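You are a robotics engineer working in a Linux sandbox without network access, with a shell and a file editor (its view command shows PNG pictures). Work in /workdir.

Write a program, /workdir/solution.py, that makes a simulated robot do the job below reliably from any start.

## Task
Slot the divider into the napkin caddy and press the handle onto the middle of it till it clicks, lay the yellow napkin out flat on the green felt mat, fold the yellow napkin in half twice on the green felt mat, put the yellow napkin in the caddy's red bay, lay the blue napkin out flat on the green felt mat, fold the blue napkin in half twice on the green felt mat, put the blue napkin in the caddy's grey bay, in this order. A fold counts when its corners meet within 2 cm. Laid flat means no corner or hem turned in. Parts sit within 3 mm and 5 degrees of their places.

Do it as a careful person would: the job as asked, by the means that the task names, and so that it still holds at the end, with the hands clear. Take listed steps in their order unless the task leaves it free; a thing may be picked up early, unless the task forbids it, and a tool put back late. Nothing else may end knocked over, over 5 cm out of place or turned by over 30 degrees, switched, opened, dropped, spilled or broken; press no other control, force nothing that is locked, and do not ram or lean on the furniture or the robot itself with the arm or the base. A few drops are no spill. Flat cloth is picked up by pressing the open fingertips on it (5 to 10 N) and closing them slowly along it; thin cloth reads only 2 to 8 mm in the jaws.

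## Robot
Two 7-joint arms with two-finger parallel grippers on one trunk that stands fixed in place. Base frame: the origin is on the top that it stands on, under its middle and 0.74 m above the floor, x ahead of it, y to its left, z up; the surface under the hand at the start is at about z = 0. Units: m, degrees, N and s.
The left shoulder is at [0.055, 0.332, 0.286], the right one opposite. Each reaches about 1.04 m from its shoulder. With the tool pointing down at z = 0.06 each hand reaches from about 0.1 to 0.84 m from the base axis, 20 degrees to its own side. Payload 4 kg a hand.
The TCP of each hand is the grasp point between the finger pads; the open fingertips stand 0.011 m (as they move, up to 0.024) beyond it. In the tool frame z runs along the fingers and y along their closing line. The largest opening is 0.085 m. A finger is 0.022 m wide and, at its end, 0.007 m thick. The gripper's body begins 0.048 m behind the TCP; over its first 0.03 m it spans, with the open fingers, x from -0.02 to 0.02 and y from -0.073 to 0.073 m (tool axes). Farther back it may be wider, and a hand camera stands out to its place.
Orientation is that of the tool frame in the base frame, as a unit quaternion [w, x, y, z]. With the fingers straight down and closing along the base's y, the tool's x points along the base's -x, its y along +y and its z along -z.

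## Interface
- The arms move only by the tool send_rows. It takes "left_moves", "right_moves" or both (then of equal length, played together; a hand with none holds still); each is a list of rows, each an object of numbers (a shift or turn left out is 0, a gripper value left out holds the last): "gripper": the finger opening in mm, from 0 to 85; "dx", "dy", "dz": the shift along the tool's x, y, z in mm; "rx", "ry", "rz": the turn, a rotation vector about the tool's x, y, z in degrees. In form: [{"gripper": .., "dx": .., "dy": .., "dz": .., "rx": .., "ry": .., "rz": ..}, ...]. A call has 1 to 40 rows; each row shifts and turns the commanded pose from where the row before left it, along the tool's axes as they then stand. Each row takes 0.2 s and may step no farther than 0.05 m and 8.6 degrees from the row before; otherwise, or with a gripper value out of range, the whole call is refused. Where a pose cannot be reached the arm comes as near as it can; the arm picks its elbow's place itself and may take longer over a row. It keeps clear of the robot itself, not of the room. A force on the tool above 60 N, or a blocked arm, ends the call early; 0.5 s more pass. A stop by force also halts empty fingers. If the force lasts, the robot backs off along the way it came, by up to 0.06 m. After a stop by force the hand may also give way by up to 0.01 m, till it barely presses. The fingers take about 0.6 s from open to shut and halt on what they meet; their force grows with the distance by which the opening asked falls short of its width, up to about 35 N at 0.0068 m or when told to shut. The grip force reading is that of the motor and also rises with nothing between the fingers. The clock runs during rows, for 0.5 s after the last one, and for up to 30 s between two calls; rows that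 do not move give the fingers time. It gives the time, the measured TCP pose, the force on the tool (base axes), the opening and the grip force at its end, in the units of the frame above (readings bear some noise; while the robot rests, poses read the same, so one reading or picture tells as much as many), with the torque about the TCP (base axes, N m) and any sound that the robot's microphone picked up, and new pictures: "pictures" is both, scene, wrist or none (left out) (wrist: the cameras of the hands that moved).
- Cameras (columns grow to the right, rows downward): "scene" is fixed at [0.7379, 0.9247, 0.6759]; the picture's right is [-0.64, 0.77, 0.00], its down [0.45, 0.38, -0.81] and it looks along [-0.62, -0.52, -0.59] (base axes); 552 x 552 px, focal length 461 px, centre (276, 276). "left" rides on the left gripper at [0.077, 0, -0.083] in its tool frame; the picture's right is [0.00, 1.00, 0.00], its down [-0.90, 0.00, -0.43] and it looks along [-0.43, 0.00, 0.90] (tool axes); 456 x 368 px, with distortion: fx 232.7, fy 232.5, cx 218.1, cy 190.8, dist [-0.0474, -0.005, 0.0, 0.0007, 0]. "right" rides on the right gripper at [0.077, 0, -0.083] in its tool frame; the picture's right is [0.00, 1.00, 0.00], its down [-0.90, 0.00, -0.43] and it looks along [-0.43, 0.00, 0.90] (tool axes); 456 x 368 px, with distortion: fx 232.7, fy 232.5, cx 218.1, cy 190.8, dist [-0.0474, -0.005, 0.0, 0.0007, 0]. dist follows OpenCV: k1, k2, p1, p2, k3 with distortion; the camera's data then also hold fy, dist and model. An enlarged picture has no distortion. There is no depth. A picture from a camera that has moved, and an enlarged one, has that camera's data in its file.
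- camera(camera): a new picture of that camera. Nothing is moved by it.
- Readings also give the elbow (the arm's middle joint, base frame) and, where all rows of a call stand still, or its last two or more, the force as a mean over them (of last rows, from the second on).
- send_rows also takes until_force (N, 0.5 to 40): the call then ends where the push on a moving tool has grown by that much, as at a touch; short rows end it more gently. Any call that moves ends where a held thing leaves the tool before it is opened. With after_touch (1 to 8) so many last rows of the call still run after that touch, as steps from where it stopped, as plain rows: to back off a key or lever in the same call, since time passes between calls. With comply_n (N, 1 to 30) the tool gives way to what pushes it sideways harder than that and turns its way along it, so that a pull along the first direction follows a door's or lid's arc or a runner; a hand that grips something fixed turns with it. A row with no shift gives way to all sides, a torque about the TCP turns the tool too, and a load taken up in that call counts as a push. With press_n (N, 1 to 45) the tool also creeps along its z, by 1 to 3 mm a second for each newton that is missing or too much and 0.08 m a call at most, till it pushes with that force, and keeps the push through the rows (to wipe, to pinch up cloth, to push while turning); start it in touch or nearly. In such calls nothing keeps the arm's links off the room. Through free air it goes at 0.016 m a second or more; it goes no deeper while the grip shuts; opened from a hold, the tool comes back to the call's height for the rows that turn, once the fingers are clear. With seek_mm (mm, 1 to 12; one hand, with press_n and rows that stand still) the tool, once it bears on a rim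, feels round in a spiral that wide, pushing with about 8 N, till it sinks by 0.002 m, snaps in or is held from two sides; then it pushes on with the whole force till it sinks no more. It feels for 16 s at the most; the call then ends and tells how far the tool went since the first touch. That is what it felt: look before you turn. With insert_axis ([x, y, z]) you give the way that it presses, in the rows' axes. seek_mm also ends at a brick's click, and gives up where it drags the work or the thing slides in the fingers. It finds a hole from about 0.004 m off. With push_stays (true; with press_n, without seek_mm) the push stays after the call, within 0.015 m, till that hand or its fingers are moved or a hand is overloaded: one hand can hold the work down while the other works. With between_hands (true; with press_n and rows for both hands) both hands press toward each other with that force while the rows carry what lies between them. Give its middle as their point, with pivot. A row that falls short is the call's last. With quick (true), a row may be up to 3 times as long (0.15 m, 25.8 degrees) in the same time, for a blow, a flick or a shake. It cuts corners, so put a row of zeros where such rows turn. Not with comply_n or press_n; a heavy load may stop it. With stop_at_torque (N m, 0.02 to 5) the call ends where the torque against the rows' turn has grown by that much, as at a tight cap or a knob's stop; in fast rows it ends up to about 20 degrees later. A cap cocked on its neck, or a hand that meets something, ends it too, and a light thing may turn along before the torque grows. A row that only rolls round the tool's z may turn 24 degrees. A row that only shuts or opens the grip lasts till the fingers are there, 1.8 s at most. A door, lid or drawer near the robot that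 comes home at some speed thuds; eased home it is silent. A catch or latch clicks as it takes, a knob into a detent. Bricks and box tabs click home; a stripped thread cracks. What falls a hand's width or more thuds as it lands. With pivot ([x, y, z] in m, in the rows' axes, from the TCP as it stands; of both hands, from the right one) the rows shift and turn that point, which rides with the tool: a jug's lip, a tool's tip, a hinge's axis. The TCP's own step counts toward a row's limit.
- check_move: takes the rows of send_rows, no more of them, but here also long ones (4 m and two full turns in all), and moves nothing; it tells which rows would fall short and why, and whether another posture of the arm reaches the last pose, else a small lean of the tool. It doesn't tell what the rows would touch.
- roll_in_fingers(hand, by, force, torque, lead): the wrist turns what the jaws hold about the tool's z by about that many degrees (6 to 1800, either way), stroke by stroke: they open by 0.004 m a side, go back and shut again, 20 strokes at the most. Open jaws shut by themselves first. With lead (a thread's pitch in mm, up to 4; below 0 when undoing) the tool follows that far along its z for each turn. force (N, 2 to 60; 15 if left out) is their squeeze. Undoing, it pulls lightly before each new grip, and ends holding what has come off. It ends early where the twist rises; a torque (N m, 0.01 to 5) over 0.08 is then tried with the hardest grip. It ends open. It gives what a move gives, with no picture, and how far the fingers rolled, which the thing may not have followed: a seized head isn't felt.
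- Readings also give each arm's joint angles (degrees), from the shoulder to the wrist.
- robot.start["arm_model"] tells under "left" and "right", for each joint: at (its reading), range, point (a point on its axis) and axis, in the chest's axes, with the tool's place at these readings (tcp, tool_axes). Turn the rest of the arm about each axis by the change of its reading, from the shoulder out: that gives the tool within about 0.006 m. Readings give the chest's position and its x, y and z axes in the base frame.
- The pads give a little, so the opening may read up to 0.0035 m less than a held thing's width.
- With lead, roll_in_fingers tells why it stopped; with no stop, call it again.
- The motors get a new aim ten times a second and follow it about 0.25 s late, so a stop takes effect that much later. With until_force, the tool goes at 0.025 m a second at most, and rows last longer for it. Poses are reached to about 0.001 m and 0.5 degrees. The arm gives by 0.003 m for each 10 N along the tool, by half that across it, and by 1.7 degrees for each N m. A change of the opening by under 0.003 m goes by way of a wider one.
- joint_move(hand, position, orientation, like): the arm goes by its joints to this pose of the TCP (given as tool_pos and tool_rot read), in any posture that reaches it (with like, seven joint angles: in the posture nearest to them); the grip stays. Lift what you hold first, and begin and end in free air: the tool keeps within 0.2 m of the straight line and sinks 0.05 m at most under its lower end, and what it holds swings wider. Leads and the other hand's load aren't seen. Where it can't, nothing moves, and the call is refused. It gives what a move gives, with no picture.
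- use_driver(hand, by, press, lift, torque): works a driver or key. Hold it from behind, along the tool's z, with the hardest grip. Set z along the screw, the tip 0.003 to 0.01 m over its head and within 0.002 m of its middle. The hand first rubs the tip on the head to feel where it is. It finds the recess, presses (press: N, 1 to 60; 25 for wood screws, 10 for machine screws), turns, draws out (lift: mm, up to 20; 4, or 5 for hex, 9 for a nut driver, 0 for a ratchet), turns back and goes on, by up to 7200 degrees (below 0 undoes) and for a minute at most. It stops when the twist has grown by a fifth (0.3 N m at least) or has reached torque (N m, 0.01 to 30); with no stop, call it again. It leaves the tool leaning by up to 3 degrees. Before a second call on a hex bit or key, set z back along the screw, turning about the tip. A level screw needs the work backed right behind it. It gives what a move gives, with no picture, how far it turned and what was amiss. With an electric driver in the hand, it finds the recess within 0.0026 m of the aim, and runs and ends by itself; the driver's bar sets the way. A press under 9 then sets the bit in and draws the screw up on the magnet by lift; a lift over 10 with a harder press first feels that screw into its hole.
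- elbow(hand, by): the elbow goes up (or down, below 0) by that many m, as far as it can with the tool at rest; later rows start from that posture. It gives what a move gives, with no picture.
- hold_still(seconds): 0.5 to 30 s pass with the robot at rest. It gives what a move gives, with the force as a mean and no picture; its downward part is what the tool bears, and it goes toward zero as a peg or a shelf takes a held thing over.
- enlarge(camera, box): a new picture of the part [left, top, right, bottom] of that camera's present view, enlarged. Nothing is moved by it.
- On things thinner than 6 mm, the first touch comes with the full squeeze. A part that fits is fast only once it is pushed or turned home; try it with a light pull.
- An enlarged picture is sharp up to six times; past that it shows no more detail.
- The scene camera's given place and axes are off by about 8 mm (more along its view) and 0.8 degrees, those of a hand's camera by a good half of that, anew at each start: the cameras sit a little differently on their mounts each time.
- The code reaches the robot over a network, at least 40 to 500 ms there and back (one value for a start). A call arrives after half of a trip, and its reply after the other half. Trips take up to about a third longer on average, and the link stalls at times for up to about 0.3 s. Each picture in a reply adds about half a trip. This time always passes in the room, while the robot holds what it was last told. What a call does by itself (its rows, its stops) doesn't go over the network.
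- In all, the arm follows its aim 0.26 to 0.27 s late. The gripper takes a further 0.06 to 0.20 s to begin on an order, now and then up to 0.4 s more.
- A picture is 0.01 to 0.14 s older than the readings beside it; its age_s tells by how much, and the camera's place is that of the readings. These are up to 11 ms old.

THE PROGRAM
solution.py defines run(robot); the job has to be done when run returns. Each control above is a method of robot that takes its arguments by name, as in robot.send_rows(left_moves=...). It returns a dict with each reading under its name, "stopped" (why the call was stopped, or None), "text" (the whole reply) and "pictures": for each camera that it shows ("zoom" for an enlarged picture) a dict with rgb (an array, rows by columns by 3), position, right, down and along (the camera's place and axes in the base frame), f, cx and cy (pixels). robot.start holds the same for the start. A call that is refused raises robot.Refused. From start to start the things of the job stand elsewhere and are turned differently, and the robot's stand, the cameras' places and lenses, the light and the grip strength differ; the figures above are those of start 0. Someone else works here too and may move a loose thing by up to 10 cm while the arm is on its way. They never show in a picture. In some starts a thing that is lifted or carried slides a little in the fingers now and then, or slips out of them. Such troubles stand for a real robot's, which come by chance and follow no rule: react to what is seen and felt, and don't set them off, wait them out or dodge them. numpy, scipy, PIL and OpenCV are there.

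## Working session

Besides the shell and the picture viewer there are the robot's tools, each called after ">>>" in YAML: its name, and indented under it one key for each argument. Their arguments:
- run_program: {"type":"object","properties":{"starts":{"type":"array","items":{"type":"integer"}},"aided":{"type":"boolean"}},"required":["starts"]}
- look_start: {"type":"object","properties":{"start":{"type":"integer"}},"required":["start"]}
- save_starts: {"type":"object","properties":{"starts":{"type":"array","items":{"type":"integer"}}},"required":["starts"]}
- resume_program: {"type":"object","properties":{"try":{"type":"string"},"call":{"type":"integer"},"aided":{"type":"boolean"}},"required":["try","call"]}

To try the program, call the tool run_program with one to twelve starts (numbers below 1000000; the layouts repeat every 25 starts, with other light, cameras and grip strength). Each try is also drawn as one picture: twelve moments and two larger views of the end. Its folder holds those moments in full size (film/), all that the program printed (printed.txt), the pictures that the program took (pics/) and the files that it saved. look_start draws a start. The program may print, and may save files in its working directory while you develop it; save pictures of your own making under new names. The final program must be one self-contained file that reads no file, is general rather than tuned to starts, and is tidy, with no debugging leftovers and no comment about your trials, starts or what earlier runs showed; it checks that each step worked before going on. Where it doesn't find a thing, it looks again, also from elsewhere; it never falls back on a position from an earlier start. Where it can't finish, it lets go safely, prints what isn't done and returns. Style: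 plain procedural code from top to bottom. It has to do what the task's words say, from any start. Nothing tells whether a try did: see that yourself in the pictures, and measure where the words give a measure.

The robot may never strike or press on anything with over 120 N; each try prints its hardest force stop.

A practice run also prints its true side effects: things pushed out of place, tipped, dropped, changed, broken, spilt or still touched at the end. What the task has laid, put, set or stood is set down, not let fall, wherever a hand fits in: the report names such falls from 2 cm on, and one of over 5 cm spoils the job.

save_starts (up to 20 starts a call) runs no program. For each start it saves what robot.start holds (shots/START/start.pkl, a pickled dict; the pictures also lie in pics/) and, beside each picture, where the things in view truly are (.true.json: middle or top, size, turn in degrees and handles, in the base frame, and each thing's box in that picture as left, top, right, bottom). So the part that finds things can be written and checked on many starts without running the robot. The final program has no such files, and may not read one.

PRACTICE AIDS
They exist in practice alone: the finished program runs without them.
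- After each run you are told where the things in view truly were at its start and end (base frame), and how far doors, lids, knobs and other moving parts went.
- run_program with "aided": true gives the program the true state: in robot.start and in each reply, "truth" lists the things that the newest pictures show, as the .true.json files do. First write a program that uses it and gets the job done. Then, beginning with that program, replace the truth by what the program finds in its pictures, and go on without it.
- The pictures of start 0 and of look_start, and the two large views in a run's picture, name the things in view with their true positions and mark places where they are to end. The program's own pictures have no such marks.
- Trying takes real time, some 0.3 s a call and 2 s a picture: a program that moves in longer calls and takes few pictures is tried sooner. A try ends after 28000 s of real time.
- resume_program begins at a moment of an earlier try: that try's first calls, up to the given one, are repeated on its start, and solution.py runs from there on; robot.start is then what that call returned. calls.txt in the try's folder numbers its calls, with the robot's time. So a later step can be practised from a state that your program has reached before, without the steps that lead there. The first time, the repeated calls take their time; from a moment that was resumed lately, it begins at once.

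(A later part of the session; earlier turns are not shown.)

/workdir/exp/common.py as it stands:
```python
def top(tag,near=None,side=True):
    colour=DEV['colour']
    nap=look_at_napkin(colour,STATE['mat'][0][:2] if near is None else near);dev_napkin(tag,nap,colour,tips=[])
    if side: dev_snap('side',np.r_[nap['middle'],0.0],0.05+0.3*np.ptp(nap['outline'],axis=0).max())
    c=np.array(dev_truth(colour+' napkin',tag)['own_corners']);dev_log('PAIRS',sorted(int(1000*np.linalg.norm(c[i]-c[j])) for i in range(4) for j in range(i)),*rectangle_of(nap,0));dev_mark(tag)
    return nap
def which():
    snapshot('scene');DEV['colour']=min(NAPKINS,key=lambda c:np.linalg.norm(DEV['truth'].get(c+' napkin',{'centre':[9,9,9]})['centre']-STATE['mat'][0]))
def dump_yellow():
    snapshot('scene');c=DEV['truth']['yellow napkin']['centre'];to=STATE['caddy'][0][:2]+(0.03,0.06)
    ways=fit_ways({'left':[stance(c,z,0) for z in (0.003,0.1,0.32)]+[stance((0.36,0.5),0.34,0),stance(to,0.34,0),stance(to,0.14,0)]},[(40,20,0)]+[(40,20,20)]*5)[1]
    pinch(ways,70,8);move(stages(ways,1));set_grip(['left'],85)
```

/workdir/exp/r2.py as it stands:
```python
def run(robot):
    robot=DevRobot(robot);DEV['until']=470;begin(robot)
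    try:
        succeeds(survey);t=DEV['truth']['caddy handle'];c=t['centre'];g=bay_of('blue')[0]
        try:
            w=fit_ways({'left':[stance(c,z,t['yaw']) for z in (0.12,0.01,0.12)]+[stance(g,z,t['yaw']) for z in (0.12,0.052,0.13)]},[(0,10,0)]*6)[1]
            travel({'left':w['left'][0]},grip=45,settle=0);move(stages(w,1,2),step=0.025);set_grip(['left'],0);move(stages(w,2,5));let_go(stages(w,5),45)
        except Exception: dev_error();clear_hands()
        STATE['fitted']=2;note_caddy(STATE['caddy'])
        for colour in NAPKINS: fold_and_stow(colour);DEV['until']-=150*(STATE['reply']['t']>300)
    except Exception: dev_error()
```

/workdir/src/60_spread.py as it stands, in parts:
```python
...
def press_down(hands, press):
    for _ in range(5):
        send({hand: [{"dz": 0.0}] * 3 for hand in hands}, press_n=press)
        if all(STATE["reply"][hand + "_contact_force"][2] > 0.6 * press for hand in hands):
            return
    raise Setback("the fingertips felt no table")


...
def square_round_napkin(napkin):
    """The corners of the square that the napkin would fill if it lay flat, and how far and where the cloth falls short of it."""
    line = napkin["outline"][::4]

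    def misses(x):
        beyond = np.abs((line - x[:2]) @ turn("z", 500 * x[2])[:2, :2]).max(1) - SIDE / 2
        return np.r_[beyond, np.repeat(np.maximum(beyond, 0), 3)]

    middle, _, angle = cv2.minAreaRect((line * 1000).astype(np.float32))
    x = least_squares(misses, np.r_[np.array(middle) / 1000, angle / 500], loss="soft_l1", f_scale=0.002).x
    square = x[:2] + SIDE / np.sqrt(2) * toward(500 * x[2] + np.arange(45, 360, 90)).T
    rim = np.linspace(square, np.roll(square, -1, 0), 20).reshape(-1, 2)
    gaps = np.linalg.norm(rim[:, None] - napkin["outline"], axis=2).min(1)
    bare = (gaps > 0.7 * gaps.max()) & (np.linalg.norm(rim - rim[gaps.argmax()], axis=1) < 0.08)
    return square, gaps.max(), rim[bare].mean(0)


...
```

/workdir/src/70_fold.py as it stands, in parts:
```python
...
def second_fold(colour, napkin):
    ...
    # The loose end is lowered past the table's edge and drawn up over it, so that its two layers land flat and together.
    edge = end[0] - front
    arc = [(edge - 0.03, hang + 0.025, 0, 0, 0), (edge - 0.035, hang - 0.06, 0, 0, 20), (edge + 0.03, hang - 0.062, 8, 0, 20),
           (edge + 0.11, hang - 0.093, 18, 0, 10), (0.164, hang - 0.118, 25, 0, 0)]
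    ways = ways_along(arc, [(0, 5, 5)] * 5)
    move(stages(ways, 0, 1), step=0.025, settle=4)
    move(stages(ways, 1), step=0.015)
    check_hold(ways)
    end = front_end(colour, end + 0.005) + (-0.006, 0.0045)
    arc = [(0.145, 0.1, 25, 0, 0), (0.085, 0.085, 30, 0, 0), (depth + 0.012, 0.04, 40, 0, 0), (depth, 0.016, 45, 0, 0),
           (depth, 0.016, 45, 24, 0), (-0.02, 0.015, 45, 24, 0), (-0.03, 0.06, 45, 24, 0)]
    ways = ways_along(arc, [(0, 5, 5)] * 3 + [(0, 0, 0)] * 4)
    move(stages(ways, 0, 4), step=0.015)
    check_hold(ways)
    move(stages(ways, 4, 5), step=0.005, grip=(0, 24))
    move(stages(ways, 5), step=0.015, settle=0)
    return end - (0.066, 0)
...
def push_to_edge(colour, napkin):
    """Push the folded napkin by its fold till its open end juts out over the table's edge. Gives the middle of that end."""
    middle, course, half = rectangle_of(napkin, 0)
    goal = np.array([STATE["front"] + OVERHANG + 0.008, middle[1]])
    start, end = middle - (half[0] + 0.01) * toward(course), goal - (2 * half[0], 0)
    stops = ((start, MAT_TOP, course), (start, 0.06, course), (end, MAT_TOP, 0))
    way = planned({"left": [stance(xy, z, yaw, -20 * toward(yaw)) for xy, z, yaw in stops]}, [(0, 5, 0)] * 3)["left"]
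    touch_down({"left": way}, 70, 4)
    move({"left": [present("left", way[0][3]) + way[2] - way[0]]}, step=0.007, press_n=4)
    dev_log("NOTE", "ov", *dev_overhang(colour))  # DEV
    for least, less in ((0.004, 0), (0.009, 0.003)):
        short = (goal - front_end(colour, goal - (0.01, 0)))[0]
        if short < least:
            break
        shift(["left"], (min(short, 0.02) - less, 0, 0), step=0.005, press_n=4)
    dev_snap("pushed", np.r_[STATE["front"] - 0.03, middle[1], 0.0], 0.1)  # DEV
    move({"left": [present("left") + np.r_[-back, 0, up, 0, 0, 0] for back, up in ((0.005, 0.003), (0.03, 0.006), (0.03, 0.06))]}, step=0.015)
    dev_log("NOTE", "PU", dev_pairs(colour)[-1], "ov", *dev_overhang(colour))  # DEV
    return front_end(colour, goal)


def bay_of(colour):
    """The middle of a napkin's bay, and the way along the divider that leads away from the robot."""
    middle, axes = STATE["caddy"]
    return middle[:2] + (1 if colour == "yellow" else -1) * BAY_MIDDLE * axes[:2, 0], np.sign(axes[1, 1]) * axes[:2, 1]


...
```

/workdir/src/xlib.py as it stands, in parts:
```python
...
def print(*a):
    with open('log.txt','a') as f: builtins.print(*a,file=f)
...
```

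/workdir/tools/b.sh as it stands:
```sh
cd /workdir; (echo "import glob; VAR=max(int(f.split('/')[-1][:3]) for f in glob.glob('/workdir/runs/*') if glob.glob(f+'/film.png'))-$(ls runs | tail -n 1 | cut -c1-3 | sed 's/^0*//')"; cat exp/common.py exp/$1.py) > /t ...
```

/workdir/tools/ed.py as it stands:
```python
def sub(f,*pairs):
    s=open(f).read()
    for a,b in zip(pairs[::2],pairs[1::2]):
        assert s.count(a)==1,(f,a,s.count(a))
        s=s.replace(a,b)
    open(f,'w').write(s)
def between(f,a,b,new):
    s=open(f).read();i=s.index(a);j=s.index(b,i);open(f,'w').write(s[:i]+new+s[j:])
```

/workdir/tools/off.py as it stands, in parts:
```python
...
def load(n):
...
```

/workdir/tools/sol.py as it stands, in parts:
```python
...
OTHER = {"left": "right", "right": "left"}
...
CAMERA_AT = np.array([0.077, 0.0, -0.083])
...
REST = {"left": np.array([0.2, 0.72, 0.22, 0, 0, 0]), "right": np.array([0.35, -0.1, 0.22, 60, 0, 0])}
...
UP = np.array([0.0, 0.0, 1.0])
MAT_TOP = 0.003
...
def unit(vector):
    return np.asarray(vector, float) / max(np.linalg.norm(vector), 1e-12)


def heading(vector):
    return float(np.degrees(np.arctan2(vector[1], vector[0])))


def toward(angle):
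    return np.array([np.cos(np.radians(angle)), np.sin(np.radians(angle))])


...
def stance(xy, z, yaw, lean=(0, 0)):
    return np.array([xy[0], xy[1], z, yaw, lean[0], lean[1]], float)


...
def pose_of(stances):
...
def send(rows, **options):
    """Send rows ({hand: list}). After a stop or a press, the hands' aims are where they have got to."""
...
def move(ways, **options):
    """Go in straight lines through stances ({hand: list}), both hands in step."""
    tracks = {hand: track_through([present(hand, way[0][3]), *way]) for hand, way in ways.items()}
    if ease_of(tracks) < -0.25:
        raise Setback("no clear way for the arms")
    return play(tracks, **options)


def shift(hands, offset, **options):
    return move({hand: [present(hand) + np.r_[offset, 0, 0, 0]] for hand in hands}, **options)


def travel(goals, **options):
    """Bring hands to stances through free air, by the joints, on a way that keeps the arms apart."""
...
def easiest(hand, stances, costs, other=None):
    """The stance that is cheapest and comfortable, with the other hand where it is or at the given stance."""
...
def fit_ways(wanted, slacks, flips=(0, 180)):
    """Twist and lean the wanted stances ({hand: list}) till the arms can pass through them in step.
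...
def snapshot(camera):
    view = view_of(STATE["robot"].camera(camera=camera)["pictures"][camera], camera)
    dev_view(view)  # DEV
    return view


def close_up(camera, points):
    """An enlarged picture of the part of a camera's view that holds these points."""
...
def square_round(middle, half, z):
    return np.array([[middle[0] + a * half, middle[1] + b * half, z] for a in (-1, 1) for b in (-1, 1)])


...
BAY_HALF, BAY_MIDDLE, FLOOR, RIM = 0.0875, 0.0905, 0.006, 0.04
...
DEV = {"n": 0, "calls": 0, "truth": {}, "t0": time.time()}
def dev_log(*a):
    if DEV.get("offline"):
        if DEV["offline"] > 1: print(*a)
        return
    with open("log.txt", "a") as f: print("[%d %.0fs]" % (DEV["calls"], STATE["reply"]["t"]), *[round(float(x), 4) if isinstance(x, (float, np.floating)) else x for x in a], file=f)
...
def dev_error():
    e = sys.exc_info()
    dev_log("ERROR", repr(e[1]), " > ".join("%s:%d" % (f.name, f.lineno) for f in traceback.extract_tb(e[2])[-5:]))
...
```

View /workdir/view/a.png

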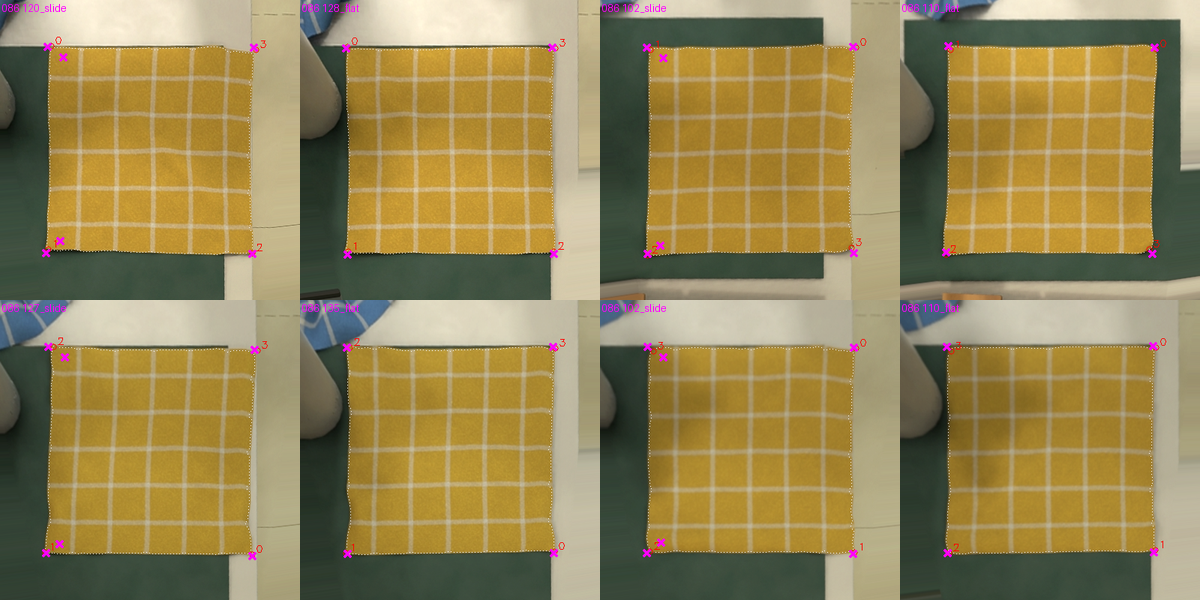

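```bash
cd /workdir; python3 - <<'E'
import sys; sys.path.insert(0,'tools')
from ed import *
sub('src/60_spread.py','''    gaps = np.linalg.norm(rim[:, None] - napkin["outline"], axis=2).min(1)
''','''    gaps = np.linalg.norm(rim[:, None] - np.r_[napkin["outline"], napkin["others"]], axis=2).min(1)
''')
sub('src/70_fold.py','OVERHANG + 0.008, middle[1]','OVERHANG + 0.005, middle[1]','(-0.006, 0.0045)','(-0.006, 0.003)')
E
cat > exp/r4.py <<'E'
def zs():
    snapshot('scene');return np.array(DEV['truth'][DEV['colour']+' napkin']['own_corners'])
ff=first_fold
def first_fold(square):
    C=zs()
    for i in np.argsort(-C[:,2])[:2]:
        log=[]
        for press,rows in ((5,2),(20,2),(35,12)):
            C=zs();c=square[np.linalg.norm(square-C[i,:2],axis=1).argmin()];log.append(int(1000*C[i,2]))
            if C[i,2]<0.0075: break
            inn=unit(square.mean(0)-c);hand='left' if c[1]>square[:,1].mean() else 'right'
            cost,w=fit_ways({hand:[stance(c+k*inn,z,heading(inn)) for k,z in ((0.005,MAT_TOP),(0.03,0.06),(0.02,0.016))]},[(40,8,5),(40,20,15),(40,10,8)])
            if cost>100: log.append('x');break
            travel({hand:w[hand][1],OTHER[hand]:REST[OTHER[hand]]},grip=0,settle=0);move({hand:[w[hand][2],w[hand][0]+[0,0,.003,0,0,0]]},step=0.012)
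            press_down(w,press);send({hand:[{'dz':0.0}]*rows},press_n=press);shift([hand],0.06*UP,step=0.02)
        else: log.append(int(1000*zs()[i,2]))
        if len(log)>1: dev_log('NOTE','IRON',*log)
    return ff(square)
lb=look_into_bay
def look_into_bay(colour):
    nap=lb(colour)
    try:
        bay,out=bay_of(colour);c=bay+0.06*out+0.06*toward(heading(out)+90)
        for a in (45,0):
            d=toward(heading(out)+a)
            S=np.array([stance((0,0),0,h,11*toward(h)+42*d) for h in range(-180,180,15)]);pos,rot=pose_of(S)
            sight=rot@[-np.sin(np.radians(11)),0,np.cos(np.radians(11))];S[:,:3]=np.r_[c,0]-0.32*sight-(pos+rot@CAMERA_AT)
            try: travel({'left':easiest('left',S,np.where(S[:,2]>0.09,0,np.inf))},settle=4);close_up('left',square_round(bay,0.1,FLOOR))
            except Setback: dev_error()
        close_up('scene',square_round(bay,0.1,FLOOR))
    except Exception: dev_error()
    return nap
E
cat exp/r2.py | sed 's/=470/=480/' >> exp/r4.py; bash tools/b.sh r4; python3 - <<'E'
import pickle,glob,numpy as np
for r in sorted(glob.glob('/workdir/runs/086*')):
    s=pickle.load(open(sorted(glob.glob(r+'/state*'))[-1],'rb'));print(s['caddy'][0].round(3),s['caddy'][1][:2,0].round(2),end='; ')
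E
```

```text
04:56:25
[0.124 0.731 0.02 ] [-0.99 -0.14]; [0.215 0.676 0.02 ] [ 1.   -0.01]; [0.24  0.678 0.02 ] [ 1.   -0.04]; [0.23  0.672 0.02 ] [ 1.   -0.01]; [0.214 0.732 0.02 ] [1.   0.04]; [0.259 0.669 0.02 ] [1.   0.03]; [0.219 0.711 0.02 ] [ 1. -0.]; [0.178 0.725 0.02 ] [1.   0.06]; [0.25  0.679 0.02 ] [1.   0.04]; [0.238 0.724 0.02 ] [1.   0.01]; [0.171 0.723 0.02 ] [ 1. -0.]; [0.179 0.734 0.02 ] [ 1.   -0.02]; 
```

>>> run_program:
  starts: [974,975,976,977,978,979,980,981,982,983,984,985]
  aided: true

```text
start 974: the program ran to its end; ended at 491 s after 190 calls; force stops 0; side effects: none; picture: runs/087_start974/film.png
truly, at the start (base frame, m): napkin caddy middle [0.184, 0.725, 0.02], turned 92.0 degrees; caddy divider middle [0.099, 0.722, 0.044], turned 92.0 degrees; caddy handle middle [0.274, 0.729, 0.017], turned 102.0 degrees; yellow napkin middle [0.353, 0.138, 0.016], its own corners [[0.362, 0.034, 0.001], [0.398, 0.113, 0.001], [0.277, 0.231, 0.004], [0.298, 0.099, 0.001]], 31% lying open; green felt mat top [0.2, 0.425, 0.003], turned 90.0 degrees; caddy's red bay top [0.275, 0.729, 0.006], turned 92.0 degrees; blue napkin middle [0.112, 0.118, 0.015], its own corners [[0.125, 0.068, 0.001], [0.023, 0.146, 0.007], [0.039, 0.229, 0.001], [0.211, 0.126, 0.001]], 42% lying open; caddy's grey bay top [0.093, 0.722, 0.006], turned 92.0 degrees; teal sock middle [0.22, -0.06, 0.004], its own corners (two of the hem, then the upper outer ends) [[0.363, -0.092, 0.005], [0.226, 0.006, 0.005], [0.069, -0.072, 0.006], [0.097, -0.122, 0.007]], the middle of its top edge [0.249, -0.064, 0.001], 100% lying open; teal sock middle [0.22, -0.165, 0.004], its own corners (two of the hem, then the upper outer ends) [[0.363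, -0.197, 0.005], [0.226, -0.099, 0.005], [0.069, -0.177, 0.006], [0.097, -0.227, 0.007]], the middle of its top edge [0.249, -0.169, 0.001], 100% lying open
truly, at the end (base frame, m): napkin caddy middle [0.183, 0.739, 0.02], turned 95.0 degrees; caddy divider middle [0.098, 0.732, 0.044], turned 95.0 degrees; caddy handle middle [0.297, 0.608, 0.014], turned 91.0 degrees; yellow napkin middle [0.329, 0.505, 0.019], its own corners [[0.286, 0.444, 0.016], [0.348, 0.466, 0.004], [0.359, 0.502, 0.004], [0.352, 0.502, 0.014]], 19% lying open; green felt mat top [0.2, 0.425, 0.003], turned 90.0 degrees; caddy's red bay top [0.273, 0.747, 0.006], turned 95.0 degrees; blue napkin middle [0.112, 0.118, 0.015], its own corners [[0.125, 0.068, 0.001], [0.023, 0.146, 0.007], [0.039, 0.229, 0.001], [0.211, 0.126, 0.001]], 42% lying open; caddy's grey bay top [0.093, 0.731, 0.006], turned 95.0 degrees; teal sock middle [0.22, -0.06, 0.004], its own corners (two of the hem, then the upper outer ends) [[0.363, -0.092, 0.005], [0.226, 0.006, 0.005], [0.069, -0.072, 0.006], [0.097, -0.122, 0.007]], the middle of its top edge [0.249, -0.064, 0.001], 100% lying open; teal sock middle [0.22, -0.165, 0.004], its own corners (two of the hem, then the upper outer ends) [[0.363, -0.197, 0.005], [0.226, -0.099, 0.005], [0.069, -0.177, 0.006], [0.097, -0.227, 0.007]], the middle of its top edge [0.249, -0.169, 0.001], 100% lying open
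Setback: the left hand fell short of its aim
Setback: the left hand fell short of its aim

start 975: the program ran to its end; ended at 456 s after 207 calls; force stops 0; side effects: none; picture: runs/087_start975/film.png
truly, at the start (base frame, m): napkin caddy middle [0.174, 0.669, 0.02], turned -87.0 degrees; caddy divider middle [0.259, 0.673, 0.044], turned -87.0 degrees; caddy handle middle [0.084, 0.664, 0.017], turned -77.0 degrees; yellow napkin middle [0.369, 0.111, 0.013], its own corners [[0.335, 0.021, 0.001], [0.419, 0.082, 0.001], [0.322, 0.215, 0.004], [0.301, 0.093, 0.001]], 34% lying open; green felt mat top [0.25, 0.375, 0.003], turned 90.0 degrees; caddy's red bay top [0.084, 0.664, 0.006], turned -87.0 degrees; blue napkin middle [0.113, 0.09, 0.017], its own corners [[0.11, 0.062, 0.001], [0.029, 0.131, 0.016], [0.061, 0.197, 0.007], [0.239, 0.081, 0.001]], 37% lying open; caddy's grey bay top [0.265, 0.674, 0.006], turned -87.0 degrees; teal sock middle [0.27, -0.11, 0.004], its own corners (two of the hem, then the upper outer ends) [[0.413, -0.142, 0.005], [0.276, -0.044, 0.005], [0.119, -0.122, 0.006], [0.147, -0.172, 0.007]], the middle of its top edge [0.299, -0.114, 0.001], 100% lying open; teal sock middle [0.27, -0.215, 0.004], its own corners (two of the hem, then the upper outer ends) [[0.413, -0.247, 0.005], [0.276, -0.149, 0.005], [0.119, -0.227, 0.006], [0.147, -0.277, 0.007]], the middle of its top edge [0.299, -0.219, 0.001], 100% lying open
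truly, at the end (base frame, m): napkin caddy middle [0.174, 0.669, 0.02], turned -87.0 degrees; caddy divider middle [0.259, 0.673, 0.044], turned -87.0 degrees; caddy handle middle [0.266, 0.674, 0.058], turned -77.0 degrees; yellow napkin middle [0.078, 0.669, 0.01], its own corners [[0.02, 0.741, 0.007], [0.018, 0.721, 0.007], [0.013, 0.735, 0.02], [0.014, 0.732, 0.007]], 26% lying open; green felt mat top [0.25, 0.375, 0.003], turned 90.0 degrees; caddy's red bay top [0.084, 0.664, 0.006], turned -87.0 degrees; blue napkin middle [0.113, 0.09, 0.017], its own corners [[0.11, 0.062, 0.001], [0.029, 0.131, 0.016], [0.061, 0.197, 0.007], [0.239, 0.081, 0.001]], 37% lying open; caddy's grey bay top [0.265, 0.674, 0.006], turned -87.0 degrees; teal sock middle [0.27, -0.11, 0.004], its own corners (two of the hem, then the upper outer ends) [[0.413, -0.142, 0.005], [0.276, -0.044, 0.005], [0.119, -0.122, 0.006], [0.147, -0.172, 0.007]], the middle of its top edge [0.299, -0.114, 0.001], 100% lying open; teal sock middle [0.27, -0.215, 0.004], its own corners (two of the hem, then the upper outer ends) [[0.413, -0.247, 0.005], [0.276, -0.149, 0.005], [0.119, -0.227, 0.006], [0.147, -0.277, 0.007]], the middle of its top edge [0.299, -0.219, 0.001], 100% lying open

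start 976: the program ran to its end; ended at 492 s after 175 calls; force stops 0; side effects: none; picture: runs/087_start976/film.png
truly, at the start (base frame, m): napkin caddy middle [0.131, 0.664, 0.02], turned -84.0 degrees; caddy divider middle [0.215, 0.674, 0.044], turned -84.0 degrees; caddy handle middle [0.041, 0.655, 0.017], turned -74.0 degrees; yellow napkin middle [0.398, 0.154, 0.018], its own corners [[0.379, 0.054, 0.001], [0.441, 0.123, 0.001], [0.346, 0.256, 0.007], [0.353, 0.126, 0.001]], 31% lying open; green felt mat top [0.25, 0.375, 0.003], turned 90.0 degrees; caddy's red bay top [0.041, 0.654, 0.006], turned -84.0 degrees; blue napkin middle [0.13, 0.07, 0.017], its own corners [[0.137, 0.017, 0.001], [0.049, 0.093, 0.01], [0.035, 0.152, 0.002], [0.24, 0.125, 0.001]], 39% lying open; caddy's grey bay top [0.221, 0.674, 0.006], turned -84.0 degrees; teal sock middle [0.27, -0.11, 0.004], its own corners (two of the hem, then the upper outer ends) [[0.413, -0.142, 0.005], [0.276, -0.044, 0.005], [0.119, -0.122, 0.006], [0.147, -0.172, 0.007]], the middle of its top edge [0.299, -0.114, 0.001], 100% lying open; teal sock middle [0.27, -0.215, 0.004], its own corners (two of the hem, then the upper outer ends) [[0.413, -0.247, 0.005], [0.276, -0.149, 0.005], [0.119, -0.227, 0.006], [0.147, -0.277, 0.007]], the middle of its top edge [0.299, -0.219, 0.001], 100% lying open
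truly, at the end (base frame, m): napkin caddy middle [0.131, 0.664, 0.02], turned -84.0 degrees; caddy divider middle [0.215, 0.674, 0.044], turned -84.0 degrees; caddy handle middle [0.221, 0.673, 0.058], turned -74.0 degrees; yellow napkin middle [0.273, 0.373, 0.004], its own corners [[0.407, 0.234, 0.01], [0.414, 0.505, 0.01], [0.141, 0.518, 0.004], [0.13, 0.243, 0.009]], 99% lying open; green felt mat top [0.25, 0.375, 0.003], turned 90.0 degrees; caddy's red bay top [0.041, 0.654, 0.006], turned -84.0 degrees; blue napkin middle [0.13, 0.07, 0.017], its own corners [[0.137, 0.017, 0.001], [0.049, 0.093, 0.01], [0.035, 0.152, 0.002], [0.24, 0.125, 0.001]], 39% lying open; caddy's grey bay top [0.221, 0.674, 0.006], turned -84.0 degrees; teal sock middle [0.27, -0.11, 0.004], its own corners (two of the hem, then the upper outer ends) [[0.413, -0.142, 0.005], [0.276, -0.044, 0.005], [0.119, -0.122, 0.006], [0.147, -0.172, 0.007]], the middle of its top edge [0.299, -0.114, 0.001], 100% lying open; teal sock middle [0.27, -0.215, 0.004], its own corners (two of the hem, then the upper outer ends) [[0.413, -0.247, 0.005], [0.276, -0.149, 0.005], [0.119, -0.227, 0.006], [0.147, -0.277, 0.007]], the middle of its top edge [0.299, -0.219, 0.001], 100% lying open
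Setback: stopped in row 23 (left hand): the held thing left the tool; the commanded pose is now the measured one

start 977: the program ran to its end; ended at 490 s after 181 calls; force stops 0; side effects: none; picture: runs/087_start977/film.png
truly, at the start (base frame, m): napkin caddy middle [0.242, 0.663, 0.02], turned 90.0 degrees; caddy divider middle [0.157, 0.663, 0.044], turned 90.0 degrees; caddy handle middle [0.332, 0.664, 0.017], turned 100.0 degrees; yellow napkin middle [0.361, 0.134, 0.015], its own corners [[0.42, 0.04, 0.001], [0.43, 0.131, 0.001], [0.247, 0.202, 0.006], [0.325, 0.079, 0.001]], 31% lying open; green felt mat top [0.25, 0.375, 0.003], turned 90.0 degrees; caddy's red bay top [0.333, 0.664, 0.006], turned 90.0 degrees; blue napkin middle [0.112, 0.113, 0.019], its own corners [[0.101, 0.076, 0.001], [0.017, 0.142, 0.028], [0.082, 0.211, 0.007], [0.158, 0.114, 0.003]], 32% lying open; caddy's grey bay top [0.152, 0.663, 0.006], turned 90.0 degrees; teal sock middle [0.27, -0.11, 0.004], its own corners (two of the hem, then the upper outer ends) [[0.413, -0.142, 0.005], [0.276, -0.044, 0.005], [0.119, -0.122, 0.006], [0.147, -0.172, 0.007]], the middle of its top edge [0.299, -0.114, 0.001], 100% lying open; teal sock middle [0.27, -0.215, 0.004], its own corners (two of the hem, then the upper outer ends) [[0.413, -0.247, 0.005], [0.276, -0.149, 0.005], [0.119, -0.227, 0.006], [0.147, -0.277, 0.007]], the middle of its top edge [0.299, -0.219, 0.001], 100% lying open
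truly, at the end (base frame, m): napkin caddy middle [0.242, 0.663, 0.02], turned 90.0 degrees; caddy divider middle [0.157, 0.663, 0.044], turned 90.0 degrees; caddy handle middle [0.153, 0.662, 0.058], turned 100.0 degrees; yellow napkin middle [0.268, 0.37, 0.005], its own corners [[0.404, 0.229, 0.004], [0.128, 0.241, 0.008], [0.134, 0.507, 0.013], [0.404, 0.502, 0.011]], 100% lying open; green felt mat top [0.25, 0.375, 0.003], turned 90.0 degrees; caddy's red bay top [0.333, 0.664, 0.006], turned 90.0 degrees; blue napkin middle [0.112, 0.113, 0.019], its own corners [[0.101, 0.076, 0.001], [0.017, 0.142, 0.028], [0.082, 0.211, 0.007], [0.158, 0.114, 0.003]], 32% lying open; caddy's grey bay top [0.152, 0.663, 0.006], turned 90.0 degrees; teal sock middle [0.27, -0.11, 0.004], its own corners (two of the hem, then the upper outer ends) [[0.413, -0.142, 0.005], [0.276, -0.044, 0.005], [0.119, -0.122, 0.006], [0.147, -0.172, 0.007]], the middle of its top edge [0.299, -0.114, 0.001], 100% lying open; teal sock middle [0.27, -0.215, 0.004], its own corners (two of the hem, then the upper outer ends) [[0.413, -0.247, 0.005], [0.276, -0.149, 0.005], [0.119, -0.227, 0.006], [0.147, -0.277, 0.007]], the middle of its top edge [0.299, -0.219, 0.001], 100% lying open

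start 978: the program ran to its end; ended at 408 s after 171 calls; force stops 0; side effects: none; picture: runs/087_start978/film.png
truly, at the start (base frame, m): napkin caddy middle [0.216, 0.725, 0.02], turned 90.0 degrees; caddy divider middle [0.131, 0.726, 0.044], turned 90.0 degrees; caddy handle middle [0.306, 0.725, 0.017], turned 100.0 degrees; yellow napkin middle [0.381, 0.18, 0.02], its own corners [[0.356, 0.071, 0.001], [0.432, 0.139, 0.002], [0.328, 0.29, 0.006], [0.326, 0.157, 0.001]], 28% lying open; green felt mat top [0.25, 0.425, 0.003], turned 90.0 degrees; caddy's red bay top [0.307, 0.725, 0.006], turned 90.0 degrees; blue napkin middle [0.108, 0.119, 0.017], its own corners [[0.115, 0.084, 0.01], [0.019, 0.133, 0.009], [0.034, 0.212, 0.003], [0.212, 0.145, 0.001]], 37% lying open; caddy's grey bay top [0.126, 0.726, 0.006], turned 90.0 degrees; teal sock middle [0.27, -0.06, 0.004], its own corners (two of the hem, then the upper outer ends) [[0.413, -0.092, 0.005], [0.276, 0.006, 0.005], [0.119, -0.072, 0.006], [0.147, -0.122, 0.007]], the middle of its top edge [0.299, -0.064, 0.001], 100% lying open; teal sock middle [0.27, -0.165, 0.004], its own corners (two of the hem, then the upper outer ends) [[0.413, -0.197, 0.005], [0.276, -0.099, 0.005], [0.119, -0.177, 0.006], [0.147, -0.227, 0.007]], the middle of its top edge [0.299, -0.169, 0.001], 100% lying open
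truly, at the end (base frame, m): napkin caddy middle [0.216, 0.725, 0.02], turned 90.0 degrees; caddy divider middle [0.131, 0.726, 0.044], turned 90.0 degrees; caddy handle middle [0.125, 0.727, 0.058], turned 100.0 degrees; yellow napkin middle [0.304, 0.724, 0.009], its own corners [[0.246, 0.794, 0.01], [0.244, 0.793, 0.01], [0.243, 0.79, 0.007], [0.241, 0.787, 0.011]], 27% lying open; green felt mat top [0.25, 0.425, 0.003], turned 90.0 degrees; caddy's red bay top [0.307, 0.725, 0.006], turned 90.0 degrees; blue napkin middle [0.108, 0.119, 0.017], its own corners [[0.115, 0.084, 0.01], [0.019, 0.133, 0.009], [0.034, 0.212, 0.003], [0.212, 0.145, 0.001]], 37% lying open; caddy's grey bay top [0.126, 0.726, 0.006], turned 90.0 degrees; teal sock middle [0.27, -0.06, 0.004], its own corners (two of the hem, then the upper outer ends) [[0.413, -0.092, 0.005], [0.276, 0.006, 0.005], [0.119, -0.072, 0.006], [0.147, -0.122, 0.007]], the middle of its top edge [0.299, -0.064, 0.001], 100% lying open; teal sock middle [0.27, -0.165, 0.004], its own corners (two of the hem, then the upper outer ends) [[0.413, -0.197, 0.005], [0.276, -0.099, 0.005], [0.119, -0.177, 0.006], [0.147, -0.227, 0.007]], the middle of its top edge [0.299, -0.169, 0.001], 100% lying open

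start 979: the program ran to its end; ended at 605 s after 258 calls; force stops 0; side effects: none; picture: runs/087_start979/film.png
truly, at the start (base frame, m): napkin caddy middle [0.16, 0.679, 0.02], turned 91.0 degrees; caddy divider middle [0.075, 0.677, 0.044], turned 91.0 degrees; caddy handle middle [0.25, 0.68, 0.017], turned 101.0 degrees; yellow napkin middle [0.388, 0.102, 0.017], its own corners [[0.371, 0.003, 0.002], [0.428, 0.071, 0.001], [0.337, 0.21, 0.007], [0.329, 0.079, 0.001]], 30% lying open; green felt mat top [0.25, 0.375, 0.003], turned 90.0 degrees; caddy's red bay top [0.251, 0.68, 0.006], turned 91.0 degrees; blue napkin middle [0.15, 0.084, 0.017], its own corners [[0.162, 0.036, 0.001], [0.067, 0.104, 0.007], [0.095, 0.207, 0.005], [0.259, 0.091, 0.001]], 38% lying open; caddy's grey bay top [0.069, 0.677, 0.006], turned 91.0 degrees; teal sock middle [0.27, -0.11, 0.004], its own corners (two of the hem, then the upper outer ends) [[0.413, -0.142, 0.005], [0.276, -0.044, 0.005], [0.119, -0.122, 0.006], [0.147, -0.172, 0.007]], the middle of its top edge [0.299, -0.114, 0.001], 100% lying open; teal sock middle [0.27, -0.215, 0.004], its own corners (two of the hem, then the upper outer ends) [[0.413, -0.247, 0.005], [0.276, -0.149, 0.005], [0.119, -0.227, 0.006], [0.147, -0.277, 0.007]], the middle of its top edge [0.299, -0.219, 0.001], 100% lying open
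truly, at the end (base frame, m): napkin caddy middle [0.16, 0.679, 0.02], turned 91.0 degrees; caddy divider middle [0.075, 0.677, 0.044], turned 91.0 degrees; caddy handle middle [0.071, 0.677, 0.058], turned 101.0 degrees; yellow napkin middle [0.283, 0.361, 0.004], its own corners [[0.145, 0.222, 0.008], [0.146, 0.497, 0.016], [0.42, 0.501, 0.009], [0.415, 0.229, 0.02]], 100% lying open; green felt mat top [0.25, 0.375, 0.003], turned 90.0 degrees; caddy's red bay top [0.251, 0.68, 0.006], turned 91.0 degrees; blue napkin middle [0.15, 0.084, 0.017], its own corners [[0.162, 0.036, 0.001], [0.067, 0.104, 0.007], [0.095, 0.207, 0.005], [0.259, 0.091, 0.001]], 38% lying open; caddy's grey bay top [0.069, 0.677, 0.006], turned 91.0 degrees; teal sock middle [0.27, -0.11, 0.004], its own corners (two of the hem, then the upper outer ends) [[0.413, -0.142, 0.005], [0.276, -0.044, 0.005], [0.119, -0.122, 0.006], [0.147, -0.172, 0.007]], the middle of its top edge [0.299, -0.114, 0.001], 100% lying open; teal sock middle [0.27, -0.215, 0.004], its own corners (two of the hem, then the upper outer ends) [[0.413, -0.247, 0.005], [0.276, -0.149, 0.005], [0.119, -0.227, 0.006], [0.147, -0.277, 0.007]], the middle of its top edge [0.299, -0.219, 0.001], 100% lying open
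Setback: the right hand fell short of its aim
Setback: the right hand fell short of its aim
Setback: the right hand fell short of its aim
Setback: the right hand fell short of its aim
Setback: the right hand fell short of its aim

start 980: the program ran to its end; ended at 485 s after 188 calls; force stops 0; side effects: none; picture: runs/087_start980/film.png
truly, at the start (base frame, m): napkin caddy middle [0.213, 0.721, 0.02], turned 91.0 degrees; caddy divider middle [0.128, 0.719, 0.044], turned 91.0 degrees; caddy handle middle [0.303, 0.722, 0.017], turned 101.0 degrees; yellow napkin middle [0.325, 0.15, 0.016], its own corners [[0.305, 0.053, 0.001], [0.35, 0.122, 0.001], [0.27, 0.259, 0.005], [0.267, 0.125, 0.001]], 30% lying open; green felt mat top [0.2, 0.425, 0.003], turned 90.0 degrees; caddy's red bay top [0.304, 0.722, 0.006], turned 91.0 degrees; blue napkin middle [0.069, 0.118, 0.018], its own corners [[0.088, 0.096, 0.01], [-0.014, 0.076, 0.029], [-0.027, 0.206, 0.001], [0.171, 0.178, 0.001]], 37% lying open; caddy's grey bay top [0.122, 0.719, 0.006], turned 91.0 degrees; teal sock middle [0.22, -0.06, 0.004], its own corners (two of the hem, then the upper outer ends) [[0.363, -0.092, 0.005], [0.226, 0.006, 0.005], [0.069, -0.072, 0.006], [0.097, -0.122, 0.007]], the middle of its top edge [0.249, -0.064, 0.001], 100% lying open; teal sock middle [0.22, -0.165, 0.004], its own corners (two of the hem, then the upper outer ends) [[0.363, -0.197, 0.005], [0.226, -0.099, 0.005], [0.069, -0.177, 0.006], [0.097, -0.227, 0.007]], the middle of its top edge [0.249, -0.169, 0.001], 100% lying open
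truly, at the end (base frame, m): napkin caddy middle [0.213, 0.721, 0.02], turned 91.0 degrees; caddy divider middle [0.128, 0.719, 0.044], turned 91.0 degrees; caddy handle middle [0.123, 0.719, 0.058], turned 101.0 degrees; yellow napkin middle [0.306, 0.718, 0.009], its own corners [[0.239, 0.782, 0.011], [0.247, 0.781, 0.013], [0.236, 0.773, 0.011], [0.241, 0.78, 0.01]], 26% lying open; green felt mat top [0.2, 0.425, 0.003], turned 90.0 degrees; caddy's red bay top [0.304, 0.722, 0.006], turned 91.0 degrees; blue napkin middle [0.069, 0.118, 0.018], its own corners [[0.088, 0.096, 0.01], [-0.014, 0.076, 0.029], [-0.027, 0.206, 0.001], [0.171, 0.178, 0.001]], 37% lying open; caddy's grey bay top [0.122, 0.719, 0.006], turned 91.0 degrees; teal sock middle [0.22, -0.06, 0.004], its own corners (two of the hem, then the upper outer ends) [[0.363, -0.092, 0.005], [0.226, 0.006, 0.005], [0.069, -0.072, 0.006], [0.097, -0.122, 0.007]], the middle of its top edge [0.249, -0.064, 0.001], 100% lying open; teal sock middle [0.22, -0.165, 0.004], its own corners (two of the hem, then the upper outer ends) [[0.363, -0.197, 0.005], [0.226, -0.099, 0.005], [0.069, -0.177, 0.006], [0.097, -0.227, 0.007]], the middle of its top edge [0.249, -0.169, 0.001], 100% lying open
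Setback: the right hand has no cloth

start 981: the program ran to its end; ended at 482 s after 182 calls; force stops 0; side effects: none; picture: runs/087_start981/film.png
truly, at the start (base frame, m): napkin caddy middle [0.235, 0.677, 0.02], turned 93.0 degrees; caddy divider middle [0.15, 0.673, 0.044], turned 93.0 degrees; caddy handle middle [0.325, 0.682, 0.017], turned 103.0 degrees; yellow napkin middle [0.372, 0.165, 0.02], its own corners [[0.413, 0.069, 0.001], [0.431, 0.152, 0.001], [0.286, 0.242, 0.005], [0.305, 0.11, 0.001]], 30% lying open; green felt mat top [0.25, 0.375, 0.003], turned 90.0 degrees; caddy's red bay top [0.326, 0.682, 0.006], turned 93.0 degrees; blue napkin middle [0.127, 0.087, 0.017], its own corners [[0.132, 0.047, 0.001], [0.028, 0.117, 0.006], [0.069, 0.206, 0.005], [0.238, 0.091, 0.001]], 39% lying open; caddy's grey bay top [0.144, 0.673, 0.006], turned 93.0 degrees; teal sock middle [0.27, -0.11, 0.004], its own corners (two of the hem, then the upper outer ends) [[0.413, -0.142, 0.005], [0.276, -0.044, 0.005], [0.119, -0.122, 0.006], [0.147, -0.172, 0.007]], the middle of its top edge [0.299, -0.114, 0.001], 100% lying open; teal sock middle [0.27, -0.215, 0.004], its own corners (two of the hem, then the upper outer ends) [[0.413, -0.247, 0.005], [0.276, -0.149, 0.005], [0.119, -0.227, 0.006], [0.147, -0.277, 0.007]], the middle of its top edge [0.299, -0.219, 0.001], 100% lying open
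truly, at the end (base frame, m): napkin caddy middle [0.235, 0.677, 0.02], turned 93.0 degrees; caddy divider middle [0.149, 0.675, 0.044], turned 92.0 degrees; caddy handle middle [0.145, 0.673, 0.058], turned 103.0 degrees; yellow napkin middle [0.263, 0.376, 0.004], its own corners [[0.124, 0.241, 0.006], [0.132, 0.507, 0.02], [0.399, 0.515, 0.007], [0.387, 0.25, 0.014]], 100% lying open; green felt mat top [0.25, 0.375, 0.003], turned 90.0 degrees; caddy's red bay top [0.326, 0.682, 0.006], turned 93.0 degrees; blue napkin middle [0.127, 0.087, 0.017], its own corners [[0.132, 0.047, 0.001], [0.028, 0.117, 0.006], [0.069, 0.206, 0.005], [0.238, 0.091, 0.001]], 39% lying open; caddy's grey bay top [0.144, 0.673, 0.006], turned 93.0 degrees; teal sock middle [0.27, -0.11, 0.004], its own corners (two of the hem, then the upper outer ends) [[0.413, -0.142, 0.005], [0.276, -0.044, 0.005], [0.119, -0.122, 0.006], [0.147, -0.172, 0.007]], the middle of its top edge [0.299, -0.114, 0.001], 100% lying open; teal sock middle [0.27, -0.215, 0.004], its own corners (two of the hem, then the upper outer ends) [[0.413, -0.247, 0.005], [0.276, -0.149, 0.005], [0.119, -0.227, 0.006], [0.147, -0.277, 0.007]], the middle of its top edge [0.299, -0.219, 0.001], 100% lying open

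start 982: the program ran to its end; ended at 601 s after 235 calls; force stops 0; side effects: none; picture: runs/087_start982/film.png
truly, at the start (base frame, m): napkin caddy middle [0.258, 0.663, 0.02], turned 94.0 degrees; caddy divider middle [0.173, 0.658, 0.044], turned 94.0 degrees; caddy handle middle [0.348, 0.669, 0.017], turned 104.0 degrees; yellow napkin middle [0.366, 0.165, 0.017], its own corners [[0.359, 0.057, 0.001], [0.417, 0.141, 0.001], [0.299, 0.26, 0.006], [0.309, 0.14, 0.001]], 32% lying open; green felt mat top [0.25, 0.375, 0.003], turned 90.0 degrees; caddy's red bay top [0.349, 0.669, 0.006], turned 94.0 degrees; blue napkin middle [0.119, 0.102, 0.016], its own corners [[0.093, 0.046, 0.001], [0.04, 0.152, 0.012], [0.089, 0.209, 0.004], [0.217, 0.113, 0.001]], 36% lying open; caddy's grey bay top [0.168, 0.658, 0.006], turned 94.0 degrees; teal sock middle [0.27, -0.11, 0.004], its own corners (two of the hem, then the upper outer ends) [[0.413, -0.142, 0.005], [0.276, -0.044, 0.005], [0.119, -0.122, 0.006], [0.147, -0.172, 0.007]], the middle of its top edge [0.299, -0.114, 0.001], 100% lying open; teal sock middle [0.27, -0.215, 0.004], its own corners (two of the hem, then the upper outer ends) [[0.413, -0.247, 0.005], [0.276, -0.149, 0.005], [0.119, -0.227, 0.006], [0.147, -0.277, 0.007]], the middle of its top edge [0.299, -0.219, 0.001], 100% lying open
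truly, at the end (base frame, m): napkin caddy middle [0.258, 0.663, 0.02], turned 94.0 degrees; caddy divider middle [0.173, 0.658, 0.044], turned 94.0 degrees; caddy handle middle [0.167, 0.658, 0.058], turned 104.0 degrees; yellow napkin middle [0.343, 0.668, 0.011], its own corners [[0.289, 0.734, 0.008], [0.312, 0.73, 0.011], [0.288, 0.738, 0.007], [0.279, 0.725, 0.007]], 26% lying open; green felt mat top [0.25, 0.375, 0.003], turned 90.0 degrees; caddy's red bay top [0.349, 0.669, 0.006], turned 94.0 degrees; blue napkin middle [0.119, 0.102, 0.016], its own corners [[0.093, 0.046, 0.001], [0.04, 0.152, 0.012], [0.089, 0.209, 0.004], [0.217, 0.113, 0.001]], 36% lying open; caddy's grey bay top [0.168, 0.658, 0.006], turned 94.0 degrees; teal sock middle [0.27, -0.11, 0.004], its own corners (two of the hem, then the upper outer ends) [[0.413, -0.142, 0.005], [0.276, -0.044, 0.005], [0.119, -0.122, 0.006], [0.147, -0.172, 0.007]], the middle of its top edge [0.299, -0.114, 0.001], 100% lying open

start 983: the program ran to its end; ended at 468 s after 202 calls; force stops 0; side effects: none; picture: runs/087_start983/film.png
truly, at the start (base frame, m): napkin caddy middle [0.253, 0.674, 0.02], turned 91.0 degrees; caddy divider middle [0.168, 0.672, 0.044], turned 91.0 degrees; caddy handle middle [0.343, 0.676, 0.017], turned 101.0 degrees; yellow napkin middle [0.348, 0.108, 0.014], its own corners [[0.34, 0.005, 0.001], [0.413, 0.085, 0.001], [0.273, 0.205, 0.011], [0.293, 0.067, 0.001]], 35% lying open; green felt mat top [0.25, 0.375, 0.003], turned 90.0 degrees; caddy's red bay top [0.344, 0.676, 0.006], turned 91.0 degrees; blue napkin middle [0.126, 0.089, 0.016], its own corners [[0.138, 0.056, 0.001], [0.039, 0.107, 0.007], [0.041, 0.185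, 0.016], [0.238, 0.124, 0.001]], 38% lying open; caddy's grey bay top [0.162, 0.672, 0.006], turned 91.0 degrees; teal sock middle [0.27, -0.11, 0.004], its own corners (two of the hem, then the upper outer ends) [[0.413, -0.142, 0.005], [0.276, -0.044, 0.005], [0.119, -0.122, 0.006], [0.147, -0.172, 0.007]], the middle of its top edge [0.299, -0.114, 0.001], 100% lying open; teal sock middle [0.27, -0.215, 0.004], its own corners (two of the hem, then the upper outer ends) [[0.413, -0.247, 0.005], [0.276, -0.149, 0.005], [0.119, -0.227, 0.006], [0.147, -0.277, 0.007]], the middle of its top edge [0.299, -0.219, 0.001], 100% lying open
truly, at the end (base frame, m): napkin caddy middle [0.253, 0.674, 0.02], turned 91.0 degrees; caddy divider middle [0.168, 0.672, 0.044], turned 91.0 degrees; caddy handle middle [0.162, 0.673, 0.058], turned 101.0 degrees; yellow napkin middle [0.352, 0.674, 0.009], its own corners [[0.283, 0.736, 0.007], [0.282, 0.729, 0.007], [0.28, 0.728, 0.019], [0.283, 0.732, 0.007]], 27% lying open; green felt mat top [0.25, 0.375, 0.003], turned 90.0 degrees; caddy's red bay top [0.344, 0.676, 0.006], turned 91.0 degrees; blue napkin middle [0.126, 0.089, 0.016], its own corners [[0.138, 0.056, 0.001], [0.039, 0.107, 0.007], [0.041, 0.185, 0.016], [0.238, 0.124, 0.001]], 38% lying open; caddy's grey bay top [0.162, 0.672, 0.006], turned 91.0 degrees; teal sock middle [0.27, -0.11, 0.004], its own corners (two of the hem, then the upper outer ends) [[0.413, -0.142, 0.005], [0.276, -0.044, 0.005], [0.119, -0.122, 0.006], [0.147, -0.172, 0.007]], the middle of its top edge [0.299, -0.114, 0.001], 100% lying open; teal sock middle [0.27, -0.215, 0.004], its own corners (two of the hem, then the upper outer ends) [[0.413, -0.247, 0.005], [0.276, -0.149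, 0.005], [0.119, -0.227, 0.006], [0.147, -0.277, 0.007]], the middle of its top edge [0.299, -0.219, 0.001], 100% lying open

start 984: the program ran to its end; ended at 458 s after 182 calls; force stops 0; side effects: none; picture: runs/087_start984/film.png
truly, at the start (base frame, m): napkin caddy middle [0.144, 0.731, 0.02], turned 91.0 degrees; caddy divider middle [0.059, 0.729, 0.044], turned 91.0 degrees; caddy handle middle [0.234, 0.733, 0.017], turned 101.0 degrees; yellow napkin middle [0.332, 0.2, 0.017], its own corners [[0.347, 0.098, 0.001], [0.402, 0.176, 0.001], [0.246, 0.298, 0.006], [0.27, 0.15, 0.001]], 28% lying open; green felt mat top [0.2, 0.425, 0.003], turned 90.0 degrees; caddy's red bay top [0.235, 0.733, 0.006], turned 91.0 degrees; blue napkin middle [0.082, 0.12, 0.016], its own corners [[0.096, 0.099, 0.004], [-0.004, 0.131, 0.008], [0.003, 0.216, 0.001], [0.193, 0.161, 0.001]], 37% lying open; caddy's grey bay top [0.054, 0.729, 0.006], turned 91.0 degrees; teal sock middle [0.22, -0.06, 0.004], its own corners (two of the hem, then the upper outer ends) [[0.363, -0.092, 0.005], [0.226, 0.006, 0.005], [0.069, -0.072, 0.006], [0.097, -0.122, 0.007]], the middle of its top edge [0.249, -0.064, 0.001], 100% lying open; teal sock middle [0.22, -0.165, 0.004], its own corners (two of the hem, then the upper outer ends) [[0.363, -0.197, 0.005], [0.226, -0.099, 0.005], [0.069, -0.177, 0.006], [0.097, -0.227, 0.007]], the middle of its top edge [0.249, -0.169, 0.001], 100% lying open
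truly, at the end (base frame, m): napkin caddy middle [0.144, 0.731, 0.02], turned 91.0 degrees; caddy divider middle [0.059, 0.729, 0.044], turned 91.0 degrees; caddy handle middle [0.054, 0.728, 0.058], turned 101.0 degrees; yellow napkin middle [0.235, 0.741, 0.013], its own corners [[0.187, 0.803, 0.007], [0.184, 0.802, 0.007], [0.184, 0.818, 0.007], [0.173, 0.809, 0.01]], 26% lying open; green felt mat top [0.2, 0.425, 0.003], turned 90.0 degrees; caddy's red bay top [0.235, 0.733, 0.006], turned 91.0 degrees; blue napkin middle [0.082, 0.12, 0.016], its own corners [[0.096, 0.099, 0.004], [-0.004, 0.131, 0.008], [0.003, 0.216, 0.001], [0.193, 0.161, 0.001]], 37% lying open; caddy's grey bay top [0.054, 0.729, 0.006], turned 91.0 degrees; teal sock middle [0.22, -0.06, 0.004], its own corners (two of the hem, then the upper outer ends) [[0.363, -0.092, 0.005], [0.226, 0.006, 0.005], [0.069, -0.072, 0.006], [0.097, -0.122, 0.007]], the middle of its top edge [0.249, -0.064, 0.001], 100% lying open; teal sock middle [0.22, -0.165, 0.004], its own corners (two of the hem, then the upper outer ends) [[0.363, -0.197, 0.005], [0.226, -0.099, 0.005], [0.069, -0.177, 0.006], [0.097, -0.227, 0.007]], the middle of its top edge [0.249, -0.169, 0.001], 100% lying open

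start 985: the program ran to its end; ended at 500 s after 178 calls; force stops 0; side effects: none; picture: runs/087_start985/film.png
truly, at the start (base frame, m): napkin caddy middle [0.098, 0.705, 0.02], turned 87.0 degrees; caddy divider middle [0.014, 0.709, 0.044], turned 87.0 degrees; caddy handle middle [0.188, 0.7, 0.017], turned 97.0 degrees; yellow napkin middle [0.37, 0.168, 0.017], its own corners [[0.353, 0.068, 0.001], [0.415, 0.13, 0.001], [0.318, 0.276, 0.007], [0.304, 0.157, 0.001]], 30% lying open; green felt mat top [0.2, 0.425, 0.003], turned 90.0 degrees; caddy's red bay top [0.189, 0.7, 0.006], turned 87.0 degrees; blue napkin middle [0.054, 0.138, 0.017], its own corners [[0.043, 0.101, 0.004], [-0.028, 0.18, 0.005], [0.016, 0.257, 0.004], [0.159, 0.144, 0.001]], 35% lying open; caddy's grey bay top [0.008, 0.71, 0.006], turned 87.0 degrees; teal sock middle [0.22, -0.06, 0.004], its own corners (two of the hem, then the upper outer ends) [[0.363, -0.092, 0.005], [0.226, 0.006, 0.005], [0.069, -0.072, 0.006], [0.097, -0.122, 0.007]], the middle of its top edge [0.249, -0.064, 0.001], 100% lying open; teal sock middle [0.22, -0.165, 0.004], its own corners (two of the hem, then the upper outer ends) [[0.363, -0.197, 0.005], [0.226, -0.099, 0.005], [0.069, -0.177, 0.006], [0.097, -0.227, 0.007]], the middle of its top edge [0.249, -0.169, 0.001], 100% lying open
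truly, at the end (base frame, m): napkin caddy middle [0.098, 0.705, 0.02], turned 87.0 degrees; caddy divider middle [0.014, 0.709, 0.044], turned 87.0 degrees; caddy handle middle [0.009, 0.71, 0.058], turned 97.0 degrees; yellow napkin middle [0.209, 0.376, 0.008], its own corners [[0.294, 0.359, 0.004], [0.255, 0.217, 0.001], [0.33, 0.452, 0.005], [0.115, 0.539, 0.014]], 54% lying open; green felt mat top [0.2, 0.425, 0.003], turned 90.0 degrees; caddy's red bay top [0.189, 0.7, 0.006], turned 87.0 degrees; blue napkin middle [0.054, 0.138, 0.017], its own corners [[0.043, 0.101, 0.004], [-0.028, 0.18, 0.005], [0.016, 0.257, 0.004], [0.159, 0.144, 0.001]], 35% lying open; caddy's grey bay top [0.008, 0.71, 0.006], turned 87.0 degrees; teal sock middle [0.22, -0.06, 0.004], its own corners (two of the hem, then the upper outer ends) [[0.363, -0.092, 0.005], [0.226, 0.006, 0.005], [0.069, -0.072, 0.006], [0.097, -0.122, 0.007]], the middle of its top edge [0.249, -0.064, 0.001], 100% lying open; teal sock middle [0.22, -0.165, 0.004], its own corners (two of the hem, then the upper outer ends) [[0.363, -0.197, 0.005], [0.226, -0.099, 0.005], [0.069, -0.177, 0.006], [0.097, -0.227, 0.007]], the middle of its top edge [0.249, -0.169, 0.001], 100% lying open
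Setback: the table's edge is not in sight
Setback: the table's edge is not in sight
Setback: the table's edge is not in sight
```

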